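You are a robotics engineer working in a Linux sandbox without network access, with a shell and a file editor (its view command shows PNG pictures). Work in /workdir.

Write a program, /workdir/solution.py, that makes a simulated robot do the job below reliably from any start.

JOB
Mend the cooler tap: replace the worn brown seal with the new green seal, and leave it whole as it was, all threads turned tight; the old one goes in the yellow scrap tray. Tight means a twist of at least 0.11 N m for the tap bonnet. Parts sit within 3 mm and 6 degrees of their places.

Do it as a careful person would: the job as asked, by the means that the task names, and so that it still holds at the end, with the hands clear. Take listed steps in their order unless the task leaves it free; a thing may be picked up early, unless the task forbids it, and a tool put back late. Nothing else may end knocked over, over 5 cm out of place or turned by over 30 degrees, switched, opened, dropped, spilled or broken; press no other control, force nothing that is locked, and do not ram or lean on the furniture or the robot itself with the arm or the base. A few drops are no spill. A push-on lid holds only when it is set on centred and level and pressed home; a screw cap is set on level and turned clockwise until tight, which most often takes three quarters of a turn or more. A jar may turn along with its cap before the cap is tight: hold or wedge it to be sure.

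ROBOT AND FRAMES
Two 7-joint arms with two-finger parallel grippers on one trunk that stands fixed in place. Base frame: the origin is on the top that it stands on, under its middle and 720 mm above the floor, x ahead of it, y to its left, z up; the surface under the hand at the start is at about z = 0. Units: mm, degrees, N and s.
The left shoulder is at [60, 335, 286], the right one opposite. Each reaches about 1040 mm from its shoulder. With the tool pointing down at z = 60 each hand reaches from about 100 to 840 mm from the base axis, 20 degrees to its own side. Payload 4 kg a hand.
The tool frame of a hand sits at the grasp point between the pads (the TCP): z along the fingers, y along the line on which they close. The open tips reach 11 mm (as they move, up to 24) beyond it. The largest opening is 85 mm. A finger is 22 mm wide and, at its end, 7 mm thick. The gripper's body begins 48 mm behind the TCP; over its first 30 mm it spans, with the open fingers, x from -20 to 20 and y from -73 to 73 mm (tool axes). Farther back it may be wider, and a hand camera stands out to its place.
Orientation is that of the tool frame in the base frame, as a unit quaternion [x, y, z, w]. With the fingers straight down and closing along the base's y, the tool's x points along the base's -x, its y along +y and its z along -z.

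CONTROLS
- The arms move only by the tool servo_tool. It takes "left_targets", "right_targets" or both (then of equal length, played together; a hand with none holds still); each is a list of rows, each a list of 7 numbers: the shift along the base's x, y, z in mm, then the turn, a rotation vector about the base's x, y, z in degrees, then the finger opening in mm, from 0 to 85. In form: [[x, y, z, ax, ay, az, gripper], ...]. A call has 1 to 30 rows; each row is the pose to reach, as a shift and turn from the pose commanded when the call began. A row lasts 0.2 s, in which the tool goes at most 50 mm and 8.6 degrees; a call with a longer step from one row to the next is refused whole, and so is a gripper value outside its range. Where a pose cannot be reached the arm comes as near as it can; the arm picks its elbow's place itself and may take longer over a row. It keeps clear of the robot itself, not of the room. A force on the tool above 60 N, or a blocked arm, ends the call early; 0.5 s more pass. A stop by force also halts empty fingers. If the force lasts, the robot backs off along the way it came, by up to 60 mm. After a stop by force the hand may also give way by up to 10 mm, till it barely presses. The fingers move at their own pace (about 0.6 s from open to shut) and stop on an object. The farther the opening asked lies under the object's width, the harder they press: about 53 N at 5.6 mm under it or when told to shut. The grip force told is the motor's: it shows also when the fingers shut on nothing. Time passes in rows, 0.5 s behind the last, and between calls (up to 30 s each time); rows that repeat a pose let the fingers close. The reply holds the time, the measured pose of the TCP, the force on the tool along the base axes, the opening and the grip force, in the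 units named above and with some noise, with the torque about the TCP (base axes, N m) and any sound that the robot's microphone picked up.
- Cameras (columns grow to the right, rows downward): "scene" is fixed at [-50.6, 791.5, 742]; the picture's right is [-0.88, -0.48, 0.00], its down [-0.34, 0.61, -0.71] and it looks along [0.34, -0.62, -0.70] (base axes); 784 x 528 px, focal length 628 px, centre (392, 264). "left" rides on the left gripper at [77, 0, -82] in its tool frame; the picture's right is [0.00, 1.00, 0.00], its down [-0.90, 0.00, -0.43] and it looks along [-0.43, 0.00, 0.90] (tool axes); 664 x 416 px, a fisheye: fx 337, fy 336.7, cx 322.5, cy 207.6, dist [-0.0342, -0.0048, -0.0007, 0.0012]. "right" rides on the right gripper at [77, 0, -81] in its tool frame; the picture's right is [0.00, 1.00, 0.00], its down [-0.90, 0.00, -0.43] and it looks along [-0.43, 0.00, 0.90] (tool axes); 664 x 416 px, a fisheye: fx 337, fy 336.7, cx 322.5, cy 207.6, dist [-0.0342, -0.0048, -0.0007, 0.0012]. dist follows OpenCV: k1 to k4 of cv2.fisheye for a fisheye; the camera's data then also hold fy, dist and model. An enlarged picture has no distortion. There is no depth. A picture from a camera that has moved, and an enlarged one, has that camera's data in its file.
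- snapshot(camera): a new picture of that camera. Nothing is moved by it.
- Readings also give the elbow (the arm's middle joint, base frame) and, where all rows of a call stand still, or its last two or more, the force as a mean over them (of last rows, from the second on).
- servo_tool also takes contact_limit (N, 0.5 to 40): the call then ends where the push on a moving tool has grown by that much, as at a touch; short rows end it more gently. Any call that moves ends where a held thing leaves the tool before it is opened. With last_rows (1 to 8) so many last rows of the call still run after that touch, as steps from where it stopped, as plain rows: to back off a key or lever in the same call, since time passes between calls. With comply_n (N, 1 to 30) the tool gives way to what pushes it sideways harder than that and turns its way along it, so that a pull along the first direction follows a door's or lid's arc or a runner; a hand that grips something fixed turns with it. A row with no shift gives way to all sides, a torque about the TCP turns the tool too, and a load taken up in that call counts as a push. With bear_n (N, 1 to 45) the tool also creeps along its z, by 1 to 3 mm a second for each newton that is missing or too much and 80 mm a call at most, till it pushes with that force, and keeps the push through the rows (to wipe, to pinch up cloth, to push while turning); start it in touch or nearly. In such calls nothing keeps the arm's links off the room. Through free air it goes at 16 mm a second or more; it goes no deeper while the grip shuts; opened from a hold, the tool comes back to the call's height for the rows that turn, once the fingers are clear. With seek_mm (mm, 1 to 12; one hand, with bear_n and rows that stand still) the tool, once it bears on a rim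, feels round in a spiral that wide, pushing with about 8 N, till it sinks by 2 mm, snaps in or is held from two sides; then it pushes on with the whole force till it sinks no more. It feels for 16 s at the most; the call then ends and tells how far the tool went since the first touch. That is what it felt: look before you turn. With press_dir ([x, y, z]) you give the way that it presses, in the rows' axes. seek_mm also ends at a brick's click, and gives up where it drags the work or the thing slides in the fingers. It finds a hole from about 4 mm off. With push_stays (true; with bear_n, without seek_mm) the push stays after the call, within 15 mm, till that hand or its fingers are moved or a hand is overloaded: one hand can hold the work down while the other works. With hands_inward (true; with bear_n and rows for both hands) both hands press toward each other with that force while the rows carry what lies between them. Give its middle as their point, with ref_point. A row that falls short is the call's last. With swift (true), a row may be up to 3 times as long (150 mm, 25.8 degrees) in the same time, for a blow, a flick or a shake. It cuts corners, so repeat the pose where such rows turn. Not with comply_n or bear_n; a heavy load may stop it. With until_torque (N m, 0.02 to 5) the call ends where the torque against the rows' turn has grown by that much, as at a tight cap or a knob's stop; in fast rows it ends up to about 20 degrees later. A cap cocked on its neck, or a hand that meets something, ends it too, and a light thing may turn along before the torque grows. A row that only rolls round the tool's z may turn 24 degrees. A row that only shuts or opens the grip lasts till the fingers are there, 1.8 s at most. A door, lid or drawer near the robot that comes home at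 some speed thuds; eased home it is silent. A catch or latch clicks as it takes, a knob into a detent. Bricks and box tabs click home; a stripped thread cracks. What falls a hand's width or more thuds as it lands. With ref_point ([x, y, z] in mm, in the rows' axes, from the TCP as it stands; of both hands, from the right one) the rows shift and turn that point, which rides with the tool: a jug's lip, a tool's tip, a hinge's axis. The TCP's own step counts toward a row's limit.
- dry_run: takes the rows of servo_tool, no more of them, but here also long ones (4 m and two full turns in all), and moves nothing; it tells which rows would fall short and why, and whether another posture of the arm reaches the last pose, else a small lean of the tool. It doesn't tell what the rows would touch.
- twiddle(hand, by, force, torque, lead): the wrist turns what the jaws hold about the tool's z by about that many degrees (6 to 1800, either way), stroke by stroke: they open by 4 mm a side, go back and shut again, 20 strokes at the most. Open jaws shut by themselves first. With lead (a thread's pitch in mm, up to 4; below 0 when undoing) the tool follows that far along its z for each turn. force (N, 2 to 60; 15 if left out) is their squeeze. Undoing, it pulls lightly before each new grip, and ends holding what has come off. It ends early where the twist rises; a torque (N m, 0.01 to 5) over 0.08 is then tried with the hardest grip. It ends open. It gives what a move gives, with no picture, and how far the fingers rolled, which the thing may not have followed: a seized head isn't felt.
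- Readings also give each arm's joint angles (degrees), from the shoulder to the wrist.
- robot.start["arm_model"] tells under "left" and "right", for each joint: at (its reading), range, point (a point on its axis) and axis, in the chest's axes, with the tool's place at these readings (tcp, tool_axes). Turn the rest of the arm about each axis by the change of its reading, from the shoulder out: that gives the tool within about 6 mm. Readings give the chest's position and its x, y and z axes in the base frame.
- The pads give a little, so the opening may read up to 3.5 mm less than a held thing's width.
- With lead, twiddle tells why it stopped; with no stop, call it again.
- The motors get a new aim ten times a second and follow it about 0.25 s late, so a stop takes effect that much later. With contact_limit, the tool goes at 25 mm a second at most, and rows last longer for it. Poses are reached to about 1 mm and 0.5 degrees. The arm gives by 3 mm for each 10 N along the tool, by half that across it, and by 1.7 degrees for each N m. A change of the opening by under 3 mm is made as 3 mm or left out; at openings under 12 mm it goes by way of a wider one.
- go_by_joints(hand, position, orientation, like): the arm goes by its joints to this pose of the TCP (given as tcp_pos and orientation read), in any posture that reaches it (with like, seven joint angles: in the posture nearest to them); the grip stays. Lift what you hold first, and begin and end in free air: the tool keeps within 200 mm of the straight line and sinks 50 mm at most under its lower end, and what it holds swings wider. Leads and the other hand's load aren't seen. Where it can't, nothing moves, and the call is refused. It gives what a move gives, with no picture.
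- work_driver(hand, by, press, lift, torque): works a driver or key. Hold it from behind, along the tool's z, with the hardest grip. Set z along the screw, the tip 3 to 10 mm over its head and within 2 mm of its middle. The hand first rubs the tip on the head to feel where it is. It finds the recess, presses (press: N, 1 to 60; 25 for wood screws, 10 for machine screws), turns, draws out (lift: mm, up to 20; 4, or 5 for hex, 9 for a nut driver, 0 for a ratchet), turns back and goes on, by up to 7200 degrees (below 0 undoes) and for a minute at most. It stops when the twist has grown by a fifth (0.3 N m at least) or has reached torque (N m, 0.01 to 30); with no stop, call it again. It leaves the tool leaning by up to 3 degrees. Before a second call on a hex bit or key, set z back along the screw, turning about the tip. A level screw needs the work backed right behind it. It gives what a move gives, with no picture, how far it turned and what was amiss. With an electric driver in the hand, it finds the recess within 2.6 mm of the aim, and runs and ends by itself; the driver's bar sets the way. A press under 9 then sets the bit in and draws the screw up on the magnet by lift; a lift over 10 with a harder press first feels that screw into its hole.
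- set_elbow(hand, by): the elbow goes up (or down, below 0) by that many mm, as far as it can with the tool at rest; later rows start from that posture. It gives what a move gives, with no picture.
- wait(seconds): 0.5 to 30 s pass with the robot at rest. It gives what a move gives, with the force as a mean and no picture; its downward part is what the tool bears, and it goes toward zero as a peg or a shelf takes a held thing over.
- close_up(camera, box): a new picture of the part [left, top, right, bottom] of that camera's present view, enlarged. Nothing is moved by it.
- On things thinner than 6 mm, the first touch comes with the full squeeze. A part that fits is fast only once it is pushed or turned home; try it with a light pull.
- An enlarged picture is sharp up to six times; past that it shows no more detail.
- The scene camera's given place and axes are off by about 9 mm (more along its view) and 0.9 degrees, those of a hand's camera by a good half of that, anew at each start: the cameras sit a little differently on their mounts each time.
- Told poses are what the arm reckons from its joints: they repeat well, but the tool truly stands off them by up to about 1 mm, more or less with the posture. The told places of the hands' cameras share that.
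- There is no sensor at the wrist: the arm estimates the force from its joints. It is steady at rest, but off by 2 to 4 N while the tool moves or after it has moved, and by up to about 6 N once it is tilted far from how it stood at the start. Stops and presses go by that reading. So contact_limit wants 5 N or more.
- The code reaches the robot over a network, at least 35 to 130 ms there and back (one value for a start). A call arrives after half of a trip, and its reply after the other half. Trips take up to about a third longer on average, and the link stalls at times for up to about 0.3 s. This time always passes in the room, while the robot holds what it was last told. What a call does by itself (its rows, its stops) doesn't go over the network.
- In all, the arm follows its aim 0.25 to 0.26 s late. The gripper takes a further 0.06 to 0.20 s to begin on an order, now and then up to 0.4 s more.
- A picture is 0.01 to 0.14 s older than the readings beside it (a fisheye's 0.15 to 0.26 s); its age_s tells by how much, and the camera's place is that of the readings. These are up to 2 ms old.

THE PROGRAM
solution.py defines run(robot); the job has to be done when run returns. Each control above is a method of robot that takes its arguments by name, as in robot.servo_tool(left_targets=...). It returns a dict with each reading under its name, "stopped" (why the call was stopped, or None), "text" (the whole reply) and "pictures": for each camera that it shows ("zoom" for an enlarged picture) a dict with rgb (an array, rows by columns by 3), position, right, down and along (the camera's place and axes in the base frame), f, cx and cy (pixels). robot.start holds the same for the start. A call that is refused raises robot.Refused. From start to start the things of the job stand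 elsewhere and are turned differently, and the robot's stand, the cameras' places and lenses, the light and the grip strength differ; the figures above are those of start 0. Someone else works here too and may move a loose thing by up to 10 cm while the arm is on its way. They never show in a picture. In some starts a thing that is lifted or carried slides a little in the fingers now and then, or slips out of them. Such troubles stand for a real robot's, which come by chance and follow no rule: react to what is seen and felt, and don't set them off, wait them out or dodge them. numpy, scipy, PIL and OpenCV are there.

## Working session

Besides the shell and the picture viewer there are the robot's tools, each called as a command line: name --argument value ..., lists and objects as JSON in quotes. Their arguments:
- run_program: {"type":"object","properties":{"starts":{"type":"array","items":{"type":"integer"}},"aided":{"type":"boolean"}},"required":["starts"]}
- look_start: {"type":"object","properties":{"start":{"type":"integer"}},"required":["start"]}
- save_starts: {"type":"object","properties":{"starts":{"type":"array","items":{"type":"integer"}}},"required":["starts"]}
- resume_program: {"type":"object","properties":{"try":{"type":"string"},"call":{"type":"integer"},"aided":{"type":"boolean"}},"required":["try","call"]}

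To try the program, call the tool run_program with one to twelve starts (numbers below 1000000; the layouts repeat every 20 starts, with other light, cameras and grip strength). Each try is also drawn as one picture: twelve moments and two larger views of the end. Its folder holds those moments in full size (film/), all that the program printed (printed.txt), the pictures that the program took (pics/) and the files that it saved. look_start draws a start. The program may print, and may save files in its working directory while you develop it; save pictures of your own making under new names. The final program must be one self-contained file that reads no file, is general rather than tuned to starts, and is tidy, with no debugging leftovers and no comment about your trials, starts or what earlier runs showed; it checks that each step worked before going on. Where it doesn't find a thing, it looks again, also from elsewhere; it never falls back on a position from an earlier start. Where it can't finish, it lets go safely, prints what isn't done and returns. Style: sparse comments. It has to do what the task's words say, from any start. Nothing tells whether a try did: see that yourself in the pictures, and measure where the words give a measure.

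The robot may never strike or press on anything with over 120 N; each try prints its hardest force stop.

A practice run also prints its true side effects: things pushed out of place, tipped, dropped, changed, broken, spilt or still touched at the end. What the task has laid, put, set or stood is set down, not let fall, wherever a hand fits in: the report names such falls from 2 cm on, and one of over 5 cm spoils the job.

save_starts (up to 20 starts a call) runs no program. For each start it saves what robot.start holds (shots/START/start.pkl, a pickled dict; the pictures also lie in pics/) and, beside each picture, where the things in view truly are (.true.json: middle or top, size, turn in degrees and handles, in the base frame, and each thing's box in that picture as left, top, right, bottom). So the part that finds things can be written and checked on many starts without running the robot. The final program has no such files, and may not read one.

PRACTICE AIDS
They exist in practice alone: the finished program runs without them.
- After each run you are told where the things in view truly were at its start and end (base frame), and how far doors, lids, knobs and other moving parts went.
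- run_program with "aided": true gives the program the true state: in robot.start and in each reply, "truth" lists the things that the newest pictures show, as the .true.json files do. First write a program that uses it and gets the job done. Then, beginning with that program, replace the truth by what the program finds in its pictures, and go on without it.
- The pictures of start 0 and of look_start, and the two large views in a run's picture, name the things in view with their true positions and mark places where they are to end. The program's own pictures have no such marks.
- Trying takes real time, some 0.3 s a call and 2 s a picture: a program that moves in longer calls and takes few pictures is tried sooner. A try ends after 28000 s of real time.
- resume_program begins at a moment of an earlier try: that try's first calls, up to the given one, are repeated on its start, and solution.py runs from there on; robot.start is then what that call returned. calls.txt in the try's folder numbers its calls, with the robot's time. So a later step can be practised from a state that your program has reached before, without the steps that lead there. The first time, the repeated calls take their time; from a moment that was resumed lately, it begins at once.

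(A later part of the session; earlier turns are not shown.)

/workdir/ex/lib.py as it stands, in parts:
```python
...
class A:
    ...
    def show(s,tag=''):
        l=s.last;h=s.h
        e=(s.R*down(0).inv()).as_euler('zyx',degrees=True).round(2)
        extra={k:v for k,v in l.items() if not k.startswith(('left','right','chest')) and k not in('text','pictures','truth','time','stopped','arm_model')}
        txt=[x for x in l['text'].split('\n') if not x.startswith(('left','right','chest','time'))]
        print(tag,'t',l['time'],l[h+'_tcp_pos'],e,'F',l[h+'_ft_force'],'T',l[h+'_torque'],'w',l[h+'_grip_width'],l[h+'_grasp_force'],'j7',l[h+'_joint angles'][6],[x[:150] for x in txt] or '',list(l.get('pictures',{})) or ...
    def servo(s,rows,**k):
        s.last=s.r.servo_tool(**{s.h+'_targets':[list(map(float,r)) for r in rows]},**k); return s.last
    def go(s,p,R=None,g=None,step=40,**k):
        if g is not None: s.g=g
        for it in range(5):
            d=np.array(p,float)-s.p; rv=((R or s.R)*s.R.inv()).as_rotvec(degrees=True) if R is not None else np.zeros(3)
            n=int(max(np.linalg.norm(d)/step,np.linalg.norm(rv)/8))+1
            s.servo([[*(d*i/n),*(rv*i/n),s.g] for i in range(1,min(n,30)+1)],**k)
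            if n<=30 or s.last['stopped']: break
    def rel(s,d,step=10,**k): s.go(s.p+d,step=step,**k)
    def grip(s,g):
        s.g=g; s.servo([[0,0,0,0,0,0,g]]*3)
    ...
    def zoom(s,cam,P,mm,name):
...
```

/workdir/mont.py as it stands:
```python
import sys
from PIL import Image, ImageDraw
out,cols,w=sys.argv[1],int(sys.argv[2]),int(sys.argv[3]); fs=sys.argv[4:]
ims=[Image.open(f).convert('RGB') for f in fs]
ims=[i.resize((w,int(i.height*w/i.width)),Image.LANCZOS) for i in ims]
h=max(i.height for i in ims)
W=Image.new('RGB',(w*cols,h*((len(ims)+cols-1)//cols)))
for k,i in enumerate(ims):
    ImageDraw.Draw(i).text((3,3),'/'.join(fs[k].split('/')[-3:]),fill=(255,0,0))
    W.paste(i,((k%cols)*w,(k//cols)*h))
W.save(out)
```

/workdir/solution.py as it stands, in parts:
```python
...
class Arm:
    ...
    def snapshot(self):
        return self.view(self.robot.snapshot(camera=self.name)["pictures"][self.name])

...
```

View /workdir/m0.png

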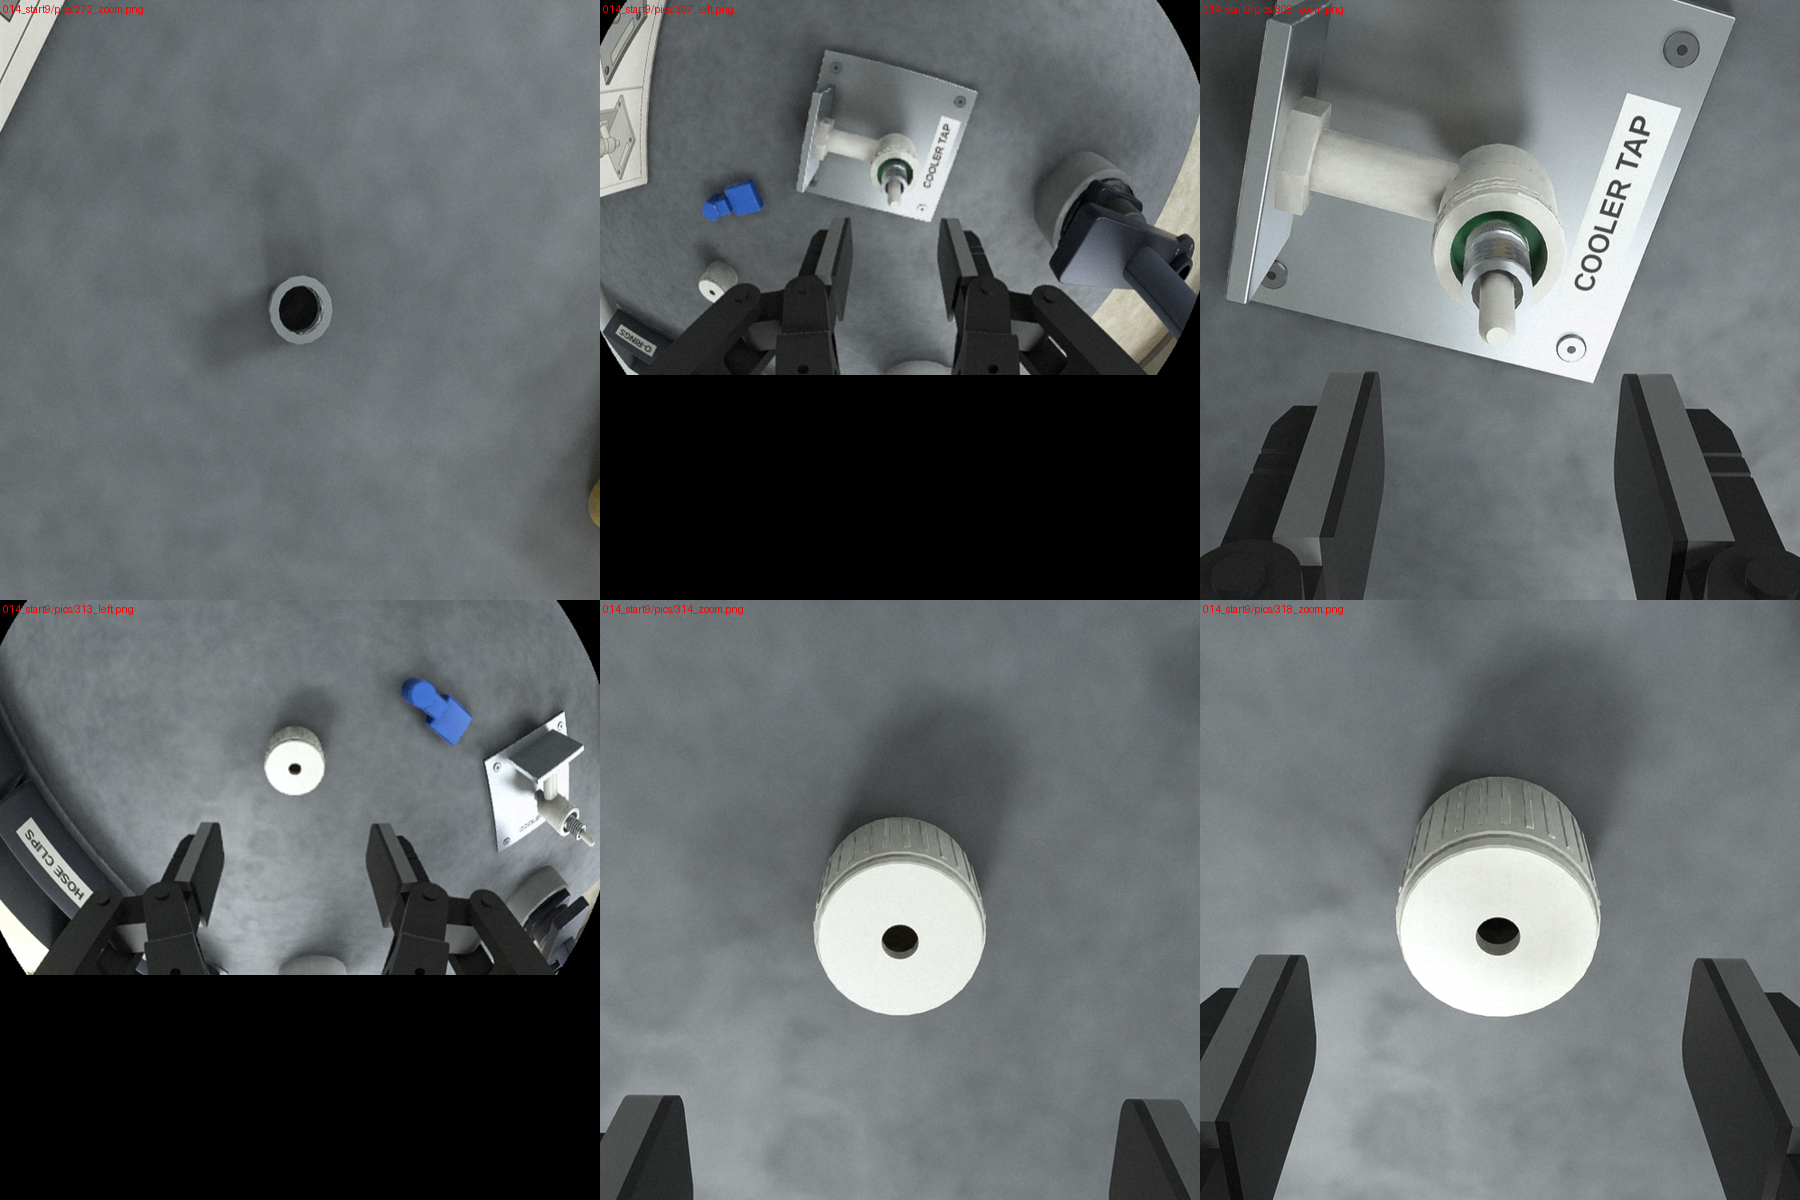

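```bash
cd /workdir && cat ex/lib.py > solution.py && cat >> solution.py <<'EOF'
def run(robot):
    a=A(robot,'left'); a.g=0
    def tr(tag):
        a.show(tag); 
        r=robot.snapshot(camera='left')
        for t in r.get('truth',[]):
            if t['name'] in('tap bonnet','tap spring','new green seal'): print('     ',t['name'],t['centre'],t['yaw'],t['tilt'])
    a.servo([[0,0,0,0,0,0,0]]); tr('start')
    a.grip(60); tr('open')
    a.grip(54); tr('54')
    a.servo([[0,0,0,0,0,136*k/7,54] for k in range(1,8)]); tr('rolled')
    a.go([188.2,0.9,91.3]); tr('go')
    a.servo([[0,0,0,0,0,0,0]]); tr('shut')
    a.servo([[0,0,0,0,0,0,0]]*3); tr('shut')
    a.zoom('scene',np.array([188,0,80.]),45,'a')
    print(' '*3000)
EOF
```

```text
(no output)
```

resume_program --try "014_start9" --call 299 --aided true

```text
start 9: the program ran to its end; ended at 414 s after 16 calls; force stops 0; side effects: ct bonnet is still touched; picture: runs/015_start9/film.png
truly, at the start (base frame, mm): new green seal middle [196.0, 195.0, 31.0], turned -30.0 degrees; tap bonnet middle [188.0, 0.0, 69.0], turned -90.0 degrees; blue tap paddle middle [167.0, 0.0, 97.0], turned -90.0 degrees; yellow scrap tray inside top [208.0, -220.0, 4.0], turned -90.0 degrees; cooler tap leaflet middle [526.0, -112.0, 133.0], turned -93.0 degrees; yellow scrap tray middle [208.0, -220.0, 13.0], turned -90.0 degrees; thing middle [379.0, -521.0, 43.0], turned 180.0 degrees
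truly, at the end (base frame, mm): new green seal middle [188.0, 0.0, 71.0], turned -60.0 degrees; tap bonnet middle [188.0, 0.0, 78.0], turned 0.0 degrees; blue tap paddle middle [322.0, 89.0, 10.0], turned -61.0 degrees; worn brown seal middle [207.0, -220.0, 35.0], turned -90.0 degrees; yellow scrap tray inside top [208.0, -220.0, 4.0], turned -90.0 degrees; yellow scrap tray middle [208.0, -220.0, 13.0], turned -90.0 degrees; cooler tap leaflet middle [526.0, -112.0, 133.0], turned -93.0 degrees
```

```bash
cd /workdir && cut -c1-200 runs/015_start9/printed.txt | head -50
```

```text
start t 405.0 [188.1, 0.8, 89.5] [1.0479e+02 2.0000e-02 1.6000e-01] F [1.9, 1.4, -0.2] T [-0.44, 0.09, 0.34] w 37.6 34.5 j7 -3.9  
      new green seal [188.0, 0.0, 71.0] -60.0 0
      tap bonnet [188.0, 1.0, 81.0] 0.0 0
open t 406.6 [188.1, 0.7, 89.4] [1.0479e+02 2.0000e-02 1.6000e-01] F [1.8, 1.2, -0.5] T [-0.42, 0.1, 0.34] w 59.6 0.1 j7 -3.9  
      new green seal [188.0, 0.0, 71.0] -60.0 0
      tap bonnet [188.0, 0.0, 78.0] 0.0 0
54 t 408.1 [188.1, 0.8, 89.4] [1.0479e+02 2.0000e-02 1.6000e-01] F [1.8, 1.3, -0.3] T [-0.44, 0.08, 0.35] w 53.6 0.1 j7 -3.9  
      new green seal [188.0, 0.0, 71.0] -60.0 0
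      tap bonnet [188.0, 0.0, 78.0] 0.0 0
rolled t 410.3 [188.5, 0.8, 89.1] [-119.17   -0.12   -0.2 ] F [1.5, 1.1, 0.2] T [-0.36, 0.17, 0.11] w 53.6 0.1 j7 -77.2  
      new green seal [188.0, 0.0, 71.0] -60.0 0
      tap bonnet [188.0, 0.0, 78.0] 0.0 0
go t 411.1 [188.3, 0.5, 92.0] [-1.1933e+02 -6.0000e-02 -1.0000e-01] F [1.5, 1.6, -0.6] T [-0.64, 0.07, -0.04] w 53.6 0.0 j7 -77.5  
      new green seal [188.0, 0.0, 71.0] -60.0 0
      tap bonnet [188.0, 0.0, 78.0] 0.0 0
shut t 412.9 [188.2, 0.5, 92.0] [-1.1933e+02 -6.0000e-02 -1.0000e-01] F [1.4, 1.6, -0.5] T [-0.64, 0.08, -0.03] w 38.8 35.4 j7 -77.5  
      new green seal [188.0, 0.0, 71.0] -60.0 0
      tap bonnet [188.0, 0.0, 78.0] 0.0 0
shut t 414.1 [188.2, 0.5, 92.0] [-1.1933e+02 -6.0000e-02 -1.0000e-01] F [1.5, 1.6, -0.4] T [-0.63, 0.09, -0.04] w 38.8 34.5 j7 -77.5  
      new green seal [188.0, 0.0, 71.0] -60.0 0
      tap bonnet [188.0, 0.0, 78.0] 0.0 0
     a new green seal [188.0, 0.0, 71.0] [21.0, 21.0, 61.0] -60.0 0 [40.0, 101.0]
     a tap bonnet [188.0, 0.0, 78.0] [39.0, 39.0, 34.0] 0.0 0 [61.0, 96.0]
     a blue tap paddle [322.0, 89.0, 10.0] [30.0, 62.0, 20.0] -61.0 0 [0.0, 20.0]
     a worn brown seal [207.0, -220.0, 35.0] [21.0, 21.0, 61.0] -90.0 0 [4.0, 65.0]
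                                                                                                                                                                                                        
```

```bash
cd /workdir && cat ex/lib.py > solution.py && cat >> solution.py <<'EOF'
def run(robot):
    a=A(robot,'left'); a.g=0
    def tr(tag):
        a.show(tag); 
        r=robot.snapshot(camera='left')
        for t in r.get('truth',[]):
            if t['name'] in('tap bonnet','tap spring','new green seal'): print('     ',t['name'],t['centre'],t['yaw'],t['tilt'])
    tr('resumed')
    a.zoom('left',np.array([188,0,80.]),45,'a')
    a.servo([[0,0,0,0,0,0,0]]); tr('start')
    a.grip(60); tr('open')
    a.rel([0,0,60]); tr('up')
    a.zoom('left',np.array([188,0,80.]),45,'b')
    print(' '*3000)
EOF
```

```text
(no output)
```

resume_program --try "014_start9" --call 304 --aided true

```text
start 9: the program ran to its end; ended at 416 s after 11 calls; force stops 0; side effects: none; picture: runs/016_start9/film.png
truly, at the start (base frame, mm): new green seal middle [196.0, 195.0, 31.0], turned -30.0 degrees; tap bonnet middle [188.0, 0.0, 69.0], turned -90.0 degrees; blue tap paddle middle [167.0, 0.0, 97.0], turned -90.0 degrees; yellow scrap tray inside top [208.0, -220.0, 4.0], turned -90.0 degrees; cooler tap leaflet middle [526.0, -112.0, 133.0], turned -93.0 degrees; yellow scrap tray middle [208.0, -220.0, 13.0], turned -90.0 degrees; thing middle [379.0, -521.0, 43.0], turned 180.0 degrees
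truly, at the end (base frame, mm): tap bonnet middle [184.0, -2.0, 87.0], turned 77.0 degrees; blue tap paddle middle [322.0, 89.0, 10.0], turned -61.0 degrees; worn brown seal middle [207.0, -220.0, 35.0], turned -90.0 degrees; yellow scrap tray inside top [208.0, -220.0, 4.0], turned -90.0 degrees; yellow scrap tray middle [208.0, -220.0, 13.0], turned -90.0 degrees; cooler tap leaflet middle [526.0, -112.0, 133.0], turned -93.0 degrees
```

```bash
cd /workdir && cut -c1-200 runs/016_start9/printed.txt | head -50; python3 mont.py m0.png 2 600 runs/016_start9/a.png runs/016_start9/b.png
```

```text
resumed t 411.4 [188.4, 1.6, 91.1] [-1.1892e+02 -8.0000e-02  3.1000e-01] F [0.1, 0.7, -0.8] T [-0.27, 0.1, 0.02] w 48.4 34.6 j7 -77.0  
      tap bonnet [186.0, -2.0, 88.0] 75.0 43
     a tap bonnet [186.0, -2.0, 88.0] [39.0, 39.0, 34.0] 75.0 43 [56.0, 119.0]
     a blue tap paddle [322.0, 89.0, 10.0] [30.0, 62.0, 20.0] -61.0 0 [0.0, 20.0]
     a worn brown seal [207.0, -220.0, 35.0] [21.0, 21.0, 61.0] -90.0 0 [4.0, 65.0]
start t 412.6 [188.4, 1.7, 91.1] [-1.1892e+02  8.0000e-02  3.5000e-01] F [0.2, 1.0, -1.0] T [-0.32, 0.13, 0.02] w 48.4 34.6 j7 -77.0  
      tap bonnet [186.0, -2.0, 88.0] 75.0 43
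open t 414.1 [188.4, 1.7, 91.0] [-1.1892e+02  8.0000e-02  3.5000e-01] F [0.2, 0.8, -0.9] T [-0.3, 0.12, 0.02] w 60.0 0.1 j7 -77.0  
      tap bonnet [184.0, -2.0, 87.0] 77.0 45
up t 416.0 [188.5, 1.0, 151.6] [-1.1892e+02 -8.0000e-02  3.1000e-01] F [0.6, 1.4, -2.9] T [-0.38, 0.31, 0.17] w 60.0 0.1 j7 -84.9  
      tap bonnet [184.0, -2.0, 87.0] 77.0 45
     b tap bonnet [184.0, -2.0, 87.0] [39.0, 39.0, 34.0] 77.0 45 [56.0, 119.0]
     b blue tap paddle [322.0, 89.0, 10.0] [30.0, 62.0, 20.0] -61.0 0 [0.0, 20.0]
     b worn brown seal [207.0, -220.0, 35.0] [21.0, 21.0, 61.0] -90.0 0 [4.0, 65.0]
                                                                                                                                                                                                        
```

```bash
cd /workdir && ls && ls src ex && wc -l src/*.py
```

```text
build.py
core.py
ed.py
ex
m0.png
m1.png
mont.py
pics
runs
sh.sh
shots
solution.py
src
start0
summ.py
ex:
cal.py
chk.py
dims.py
e1.py
e2.py
e3.py
e4.py
e5.py
e6.py
e7.py
e8.py
lg.py
lib.py
lib2.py
rect.py
sim.py
t7.py
t_hand.py
t_scene.py
v012.py

src:
10_base.py
20_shapes.py
30_view.py
40_fit.py
50_arm.py
60_room.py
70_job.py
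dev.py
exp1.py
   58 src/10_base.py
  151 src/20_shapes.py
  168 src/30_view.py
   95 src/40_fit.py
  204 src/50_arm.py
  164 src/60_room.py
  705 src/70_job.py
   68 src/dev.py
   37 src/exp1.py
 1650 total
```

```bash
cd /workdir && cat src/10_base.py src/20_shapes.py src/30_view.py
```

```text
"""Mend the cooler tap: strip it, swap the worn seal for the new one and build it up again."""
import functools
import itertools

import cv2
import numpy as np
from scipy.optimize import least_squares
from scipy.spatial.transform import Rotation

UP = np.array([0.0, 0.0, 1.0])


class Trouble(Exception):
    """A step did not work and may be tried again."""


class Dropped(Trouble):
    """The held part left the fingers."""


class GiveUp(Exception):
    """The job cannot be finished."""


def wrap(angle):
    return (angle + 180) % 360 - 180


def turn(vector):
    return Rotation.from_rotvec(vector, degrees=True).as_matrix()


def heading(vector):
    return np.degrees(np.arctan2(vector[1], vector[0]))


def direction(angle):
    return np.array([np.cos(np.radians(angle)), np.sin(np.radians(angle)), 0.0])


def length(vector):
    return np.linalg.norm(vector, axis=-1)


def unit(vector):
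    return vector / (length(vector)[..., None] + 1e-9)


def at_height(point, z):
    return np.array([point[0], point[1], z], float)


def apart(a, b):
    return length(np.asarray(a)[..., :2] - np.asarray(b)[..., :2])


def grid(*axes):
    return np.stack(np.meshgrid(*axes, indexing="ij"), -1).astype(float)
# ---------------------------------------------------------------- shapes

BOX_EDGES = [(np.roll([1.0, 0, 0], k), np.roll([0.0, a, b], k)) for k in range(3) for a in (-1, 1) for b in (-1, 1)]


class Shape:
    """Drums (radius, z0, z1) on the z axis, boxes (low, high) and the rings (radius, z) that show as edges."""

    def __init__(self, drums=(), boxes=(), rings=None, rounding=0.0):
        self.drums, self.rounding = list(drums), rounding
        self.boxes = [np.array(box, float) for box in boxes]
        self.rings = [(r, z) for r, *ends in self.drums for z in ends] if rings is None else list(rings)
        corners = [box[pick, (0, 1, 2)] for box in self.boxes for pick in itertools.product((0, 1), repeat=3)]
        self.hull = np.array(corners + [r * direction(a) + z * UP for r, z in self.rings for a in range(0, 360, 30)])

    def distance(self, points):
        radial = np.hypot(points[..., 0], points[..., 1])
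        gaps = [np.stack([radial - r, np.abs(points[..., 2] - (z0 + z1) / 2) - (z1 - z0) / 2], -1)
                for r, z0, z1 in self.drums]
        gaps += [np.abs(points - (low + high) / 2) - (high - low) / 2 for low, high in self.boxes]
        return np.min([length(np.maximum(g, 0)) + np.minimum(g.max(-1), 0) for g in gaps], 0)

    def crosses(self, points, eye, shrink=0.25):
        """Which sight lines from the points to the eye pass through the shape."""
        ray = eye - points
        ray = np.where(np.abs(ray) < 1e-6, 1e-6, ray)
        hit = np.zeros(points.shape[:-1], bool)
        inset = shrink + 0.3 * self.rounding
        for low, high in self.boxes:
            a, b = (low + inset - points) / ray, (high - inset - points) / ray
            hit |= np.maximum(np.minimum(a, b).max(-1), 0) < np.minimum(np.maximum(a, b).min(-1), 1)
        square = (ray[..., :2] ** 2).sum(-1)
        middle = -(points[..., :2] * ray[..., :2]).sum(-1) / square
        for r, z0, z1 in self.drums:
            half = middle ** 2 - ((points[..., :2] ** 2).sum(-1) - (r - shrink) ** 2) / square
            half = np.sqrt(np.maximum(half, 0))
            a, b = (z0 + shrink - points[..., 2]) / ray[..., 2], (z1 - shrink - points[..., 2]) / ray[..., 2]
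            enter = np.maximum(np.maximum(np.minimum(a, b), middle - half), 0)
            hit |= enter < np.minimum(np.minimum(np.maximum(a, b), middle + half), 1)
        return hit

    def edges(self, eye, spacing):
        """Points and tangents of the edges that the eye can see."""
        points, tangents, lines = [], [], []
        for r, z in self.rings:
            angle = np.linspace(0, 2 * np.pi, max(8, int(2 * np.pi * r / spacing)), endpoint=False)
            points.append(np.stack([r * np.cos(angle), r * np.sin(angle), np.full_like(angle, z)], -1))
            tangents.append(np.stack([-np.sin(angle), np.cos(angle), 0 * angle], -1))
        for r, z0, z1 in self.drums:
            if length(eye[:2]) > r:
                for side in (-1, 1):
                    limb = r * direction(heading(eye) + side * np.degrees(np.arccos(r / length(eye[:2]))))
                    lines.append((limb + z0 * UP, limb + z1 * UP))
        for low, high in self.boxes:
            half = (high - low) / 2 - self.rounding
            for along, outward in BOX_EDGES:
                middle = (low + high) / 2 + outward * half
                if self.rounding:
                    facing = (outward * (eye - middle))[outward != 0]
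                    if facing[0] * facing[1] > 0:
                        continue
                    normal = unit(np.cross(along, eye - middle))
                    middle = middle + self.rounding * normal * np.sign(normal @ outward)
                lines.append((middle - along * half, middle + along * half))
        for a, b in lines:
            count = max(1, int(length(b - a) / spacing))
            points.append(a + np.outer((np.arange(count) + 0.5) / count, b - a))
            tangents.append(np.tile(unit(b - a), (count, 1)))
        points, tangents = np.vstack(points), np.vstack(tangents)
        seen = ~self.crosses(points, eye)
        return points[seen], tangents[seen]


class Body:
    """A shape at a place; the margin is the room that the hand leaves round it."""

    def __init__(self, shape, p, R=np.eye(3), margin=3.0):
        self.shape, self.p, self.R, self.margin = shape, np.array(p, float), R, margin

    def local(self, points):
        return (points - self.p) @ self.R

    def world(self, points):
        return np.asarray(points, float) @ self.R.T + self.p

    def distance(self, points):
        return self.shape.distance(self.local(points)) - self.margin

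    @property
    def bottom(self):
        return self.world(self.shape.hull)[:, 2].min()

    @property
    def top(self):
        return self.world(self.shape.hull)[:, 2].max()

    @property
    def upright(self):
        return self.R[2, 2] > 0.97

    def hides(self, points, eye, shrink=0.25):
        return self.shape.crosses(self.local(points), self.local(eye), shrink)


SEAL = Shape(drums=[(10.5, 0, 18), (3.6, 18, 58.5), (2.2, 58.5, 61)])
SPRING = Shape(drums=[(7.5, 0, 24)], rings=[(r, z) for r in (5.25, 7.5) for z in (0, 24)])
STEM = Shape(drums=[(3.6, 25, 58.5), (2.2, 58.5, 61)], rings=[(2.2, 61)])
BONNET = Shape(drums=[(19.5, 0, 27), (18.8, 27, 34)], rings=[(16, 0), (19.4, 0.8), (18.6, 33), (4.2, 34.3)])
PADDLE = Shape(drums=[(10, 0.2, 19.1)], rounding=1.8,
               boxes=[[(4, -7.8, 4), (21.6, 7.8, 17.5)], [(20.7, -14.6, 0), (51.5, 14.6, 11)]])
TRAY = Shape(boxes=[[(-60, -45, 0), (60, 45, 4)], [(-60, -45, 0), (-56, 45, 25)], [(56, -45, 0), (60, 45, 25)],
                    [(-60, -45, 0), (60, -41, 25)], [(-60, 41, 0), (60, 45, 25)]])
STAND = Shape(drums=[(15.5, 10, 64)],
              boxes=[[(-70, -60, 0), (50, 60, 4)], [(-54, -30, 0), (-47, 30, 64)], [(-50, -8, 26), (0, 8, 43)]])
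HEAD = Shape(drums=[(19.5, 52.3, 79.3), (18.8, 79.3, 86.3), (10, 87.2, 106.1)], rounding=1.8,
             rings=[(19.4, 53.1), (18.6, 85.3), (10, 87.2), (10, 106.1)], boxes=[box + 87 * UP for box in PADDLE.boxes])
RIM = Shape(drums=[(15.5, 56, 64)], rings=[(11.25, 64), (15.5, 64)])
SHEET = Shape(boxes=[[(-30, -210, 0), (0, 210, 297)]])
SHEET_PROP = Shape(boxes=[[(-195, -210, 0), (-130, 210, 265)], [(-130, -210, 0), (-70, 210, 135)]])
SHEET_LEAN = 26.5
WALL = Shape(boxes=[[(-600, -2000, 0), (0, 2000, 2000)]])
COLUMN = Shape(drums=[(52, 0, 250), (72, 210, 350)])
UPRIGHT_ARM = Shape(drums=[(85, 250, 800)])
MAST = Shape(drums=[(50, 0, 110)], boxes=[[(-130, -35, 60), (55, 35, 150)], [(-200, -45, 150), (25, 45, 900)]])


def finger_tip(width):
    """How far the pads reach beyond the tool point at this opening."""
    return np.interp(width, [0, 20, 40, 60, 85], [23.5, 23.5, 22, 18.5, 11])


def hand_shape(width):
    """What the hand hides from its own camera."""
    tip, half = finger_tip(width), width / 2
    boxes = [[(-20, -73, -78), (20, 73, -45)]]
    for side in (-1, 1):
        for x, near, far, end in ((11, 0, 7.5, tip), (10, 5, 15, tip - 4), (15, 5, 24, tip - 22), (20, -4, 36, tip - 38)):
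            boxes.append(np.sort([(-x, side * (half + near), -50), (x, side * (half + far), end)], 0))
    return Shape(boxes=boxes)


def hand_balls(width):
    """Balls (x, y, z, radius) in the tool's axes that cover the hand, its camera and the wrist."""
    tip, half = finger_tip(width), width / 2
    balls = [(0, 0, -z, 46) for z in range(95, 320, 40)] + [(80, 0, -93, 32), (50, 0, -110, 25)]
    for side in (-1, 1):
        balls += [(45, side * 20, -165, 32), (0, side * (48 + width / 9), -68, 19), (0, side * (half + 17), tip - 50, 15)]
        for x in (-1, 1):
            balls += [(7.5 * x, side * (half + 3.5), tip - 3.5, 3.5), (5 * x, side * (half + 7), tip - 14, 6.5),
                      (3 * x, side * (half + 9), tip - 30, 10), (10 * x, side * (half + 6), tip - 50, 10)]
    return np.array(balls, float)
# ---------------------------------------------------------------- pictures

HUES = {"blue": (200, 245, 0.4), "green": (105, 170, 0.35), "yellow": (34, 60, 0.65), "brown": (12, 50, 0.36)}


class View:
    """One picture with its camera; the mount is a correction (shift, turn) of the told place."""

    def __init__(self, picture, mount=np.zeros(6), grey=None, hand=None):
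        self.rgb = picture["rgb"].astype(np.float32) + 3
        self.told_p = np.array(picture["position"], float)
        axes = np.array([picture["right"], picture["down"], picture["along"]], float)
        self.told_R = Rotation.from_matrix(axes.T).as_matrix()
        self.focal = np.array([picture["f"], picture.get("fy", picture["f"])], float)
        self.centre = np.array([picture["cx"], picture["cy"]], float) - 0.5
        self.dist = picture["dist"] if picture.get("model") == "fisheye" else None
        self.size = np.array(self.rgb.shape[1::-1])
        self.hand = hand
        self.fields = {}
        self.mount(mount)
        self.grey = self.table_colour() if grey is None else grey

    def mount(self, mount):
        self.p = self.told_p + self.told_R @ mount[:3]
        self.R = self.told_R @ turn(mount[3:])

    def stretch(self, angle):
        return 1 + angle ** 2 * np.polyval(self.dist[::-1], angle ** 2)

    def project(self, points):
        v = (points - self.p) @ self.R
        if self.dist is None:
            return v[..., :2] / np.maximum(v[..., 2:], 1e-3) * self.focal + self.centre
        radial = np.hypot(v[..., 0], v[..., 1]) + 1e-9
        angle = np.minimum(np.arctan2(radial, v[..., 2]), 1.5)
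        return v[..., :2] * (angle * self.stretch(angle) / radial)[..., None] * self.focal + self.centre

    def hit(self, pixels, z=0.0):
        """Where the pixels' rays meet the level z."""
        m = (pixels - self.centre) / self.focal
        if self.dist is not None:
            angle = radial = length(m) + 1e-9
            for _ in range(6):
                angle = radial / self.stretch(angle)
            m = m * (np.tan(angle) / radial)[..., None]
        ray = np.concatenate([m, np.ones_like(m[..., :1])], -1) @ self.R.T
        return self.p + ray * ((z - self.p[2]) / np.minimum(ray[..., 2], -1e-3))[..., None]

    def shows(self, points):
        pixels = self.project(points)
        inside = ((pixels > 1) & (pixels < self.size - 2)).all(-1)
        return inside if self.hand is None else inside & ~self.hand.hides(points, self.p, -1.0)

    def sample(self, image, points):
        """The image's values at points laid out in rows and columns; 0 outside it."""
        pixels = np.clip(self.project(points), -9, 9999).astype(np.float32)
        return cv2.remap(image.astype(np.float32, copy=False), pixels, None, cv2.INTER_LINEAR)

    def table_colour(self):
        """The commonest dark grey on the level of the table."""
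        points = grid(np.arange(0, 700, 6), np.arange(-600, 600, 6), [0])[:, :, 0]
        colours = self.sample(cv2.blur(self.rgb, (3, 3)), points)[self.shows(points)]
        colours = colours[(colours.min(1) > 0.6 * colours.max(1)) & (colours.min(1) > 20)]
        if len(colours) < 50:
            return np.full(3, 100, np.float32)
        level = np.log(colours.mean(1))
        steps = np.arange(3.5, 5.1, 0.05)
        peak = steps[np.argmax([(np.abs(level - step) < 0.15).sum() for step in steps])]
        return np.median(colours[np.argsort(np.abs(level - peak))[:len(level) // 4]], 0)

    def hsv(self):
        return cv2.split(cv2.cvtColor(cv2.GaussianBlur(self.rgb, (0, 0), 0.8) / self.grey, cv2.COLOR_RGB2HSV))

    def mask(self, colour):
        hue, saturation, value = self.hsv
        if colour == "white":
            return (saturation < 0.3) & (value > 1.45)
        if colour == "steel":
            return ~self.mask("table")
        if colour == "table":
            level = cv2.GaussianBlur(np.log(value), (0, 0), 0.8)
            slope = np.hypot(*np.gradient(level))
            return (saturation < 0.12) & (value > 0.55) & (value < 1.5) & (slope < 0.03)
        low, high, least = HUES[colour]
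        return (hue > low) & (hue < high) & (saturation > least) & (value > 0.3)

    def blobs(self, colour, z, smallest, largest):
        """Middles of the patches of a colour whose area on the level z suits."""
        mask = cv2.morphologyEx(self.mask(colour).astype(np.uint8), cv2.MORPH_CLOSE, np.ones((3, 3)))
        found = []
        for contour in cv2.findContours(mask, cv2.RETR_LIST, cv2.CHAIN_APPROX_NONE)[0]:
            moments = cv2.moments(self.hit(contour[:, 0].astype(float), z)[:, :2].astype(np.float32))
            if len(contour) > 8 and smallest < moments["m00"] < largest:
                found.append(np.array([moments["m10"] / moments["m00"], moments["m01"] / moments["m00"], z]))
        return found

    def table_round(self, point, inner, outer):
        """The share of a ring round the point that shows bare table."""
        ring = np.array([[at_height(point, 0) + r * direction(a) for a in range(0, 360, 10)]
                         for r in np.linspace(inner, outer, 4)])
        seen = self.shows(ring)
        return self.sample(self.mask("table"), ring)[seen].sum() / max(seen.sum(), 40)

    def edge_field(self, pixels):
        """Edge strength and doubled edge direction at a scale of so many pixels."""
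        sigma = 2 ** (round(2 * np.log2(max(0.45 * pixels, 0.7))) / 2)
        if sigma not in self.fields:
            image = cv2.GaussianBlur(np.log(self.rgb + 8), (0, 0), sigma) * (2.5 * sigma)
            image = image - 0.6 * image.mean(2, keepdims=True)
            dx, dy = cv2.Sobel(image, -1, 1, 0) / 8, cv2.Sobel(image, -1, 0, 1) / 8
            xx, yy, xy = (dx * dx).sum(2), (dy * dy).sum(2), (dx * dy).sum(2)
            strength = np.sqrt(xx + yy) + 1e-6
            field = np.dstack([xx - yy, 2 * xy]) / (strength * (strength + 0.08))[..., None]
            self.fields[sigma] = cv2.GaussianBlur(field, (0, 0), 0.8 * sigma)
        return self.fields[sigma]


def spot_colour(views, colour, z, areas, ring):
    """Places of coloured things that stand on the bare table, the likeliest first."""
    found = [(view.table_round(point, *ring), point) for view in views for point in view.blobs(colour, z, *areas)]
    places = []
    for share, point in sorted(found, key=lambda item: -item[0]):
        if share > 0.25 and length(point) < 1200 and all(apart(point, other) > 45 for other in places):
            places.append(point)
    return places


def find_leaflet(views, tap):
    """The standing leaflet, from its printed face and its edges against the table."""
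    slope = np.array([-np.sin(np.radians(SHEET_LEAN)), 0, np.cos(np.radians(SHEET_LEAN))])
    side = np.array([0, 1.0, 0])
    along, rise = np.linspace(-200, 200, 14), np.linspace(10, 230, 7)
    face = np.array([y * side + h * slope for y in along[::2] for h in rise[1::2]])
    inside = np.array([y * side + 5 * slope for y in along] + [s * 205 * side + h * slope for s in (-1, 1) for h in rise])
    outward = np.array([[1.0, 0, 0]] * len(along) + [s * side for s in (-1, 1) for _ in rise])
    images = []
    for view in views:
        white = view.mask("white").astype(np.uint8)
        paper = cv2.morphologyEx(white, cv2.MORPH_CLOSE, np.ones((11, 11)))
        ink = np.minimum(cv2.blur((paper - white).astype(np.float32), (41, 41)) * 15, 1)
        images.append((view, paper.astype(np.float32), ink, view.mask("table").astype(np.float32)))

    def score(places, gap):
        R = turn(places[:, 2:] * UP)
        feet = places * [1, 1, 0]

        def put(points):
            return np.einsum("nij,kj->nki", R, points) + feet[:, None]

        total = 0
        for view, paper, ink, table in images:
            edge = view.sample(paper, put(inside - outward * gap / 2)) * view.sample(table, put(inside + outward * (gap + 12)))
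            total = total + edge.mean(1) * (0.2 + view.sample(ink, put(face)).mean(1))
        return total

    offsets = grid(np.arange(60, 400, 15), np.arange(-240, 241, 20), np.arange(0, 360, 5)).reshape(-1, 3)
    feet = tap - np.einsum("nij,nj->ni", turn(offsets[:, 2:] * UP), offsets * [1, 1, 0])
    places = np.c_[feet[:, :2], offsets[:, 2]]
    best = places[np.argmax(np.concatenate([score(part, 14) for part in np.array_split(places, 4)]))]
    for step in (6, 2):
        places = best + grid(*[np.arange(-4, 5)] * 3).reshape(-1, 3) * [step, step, step / 4]
        scores = score(places, step)
        best = places[scores >= 0.98 * scores.max()].mean(0)
    if scores.max() < 0.15:
        return []
    foot, R = at_height(best, 0), turn(best[2] * UP)
    return [Body(SHEET, foot, R @ turn([0, -SHEET_LEAN, 0]), 16.0), Body(SHEET_PROP, foot, R, 16.0)]
```

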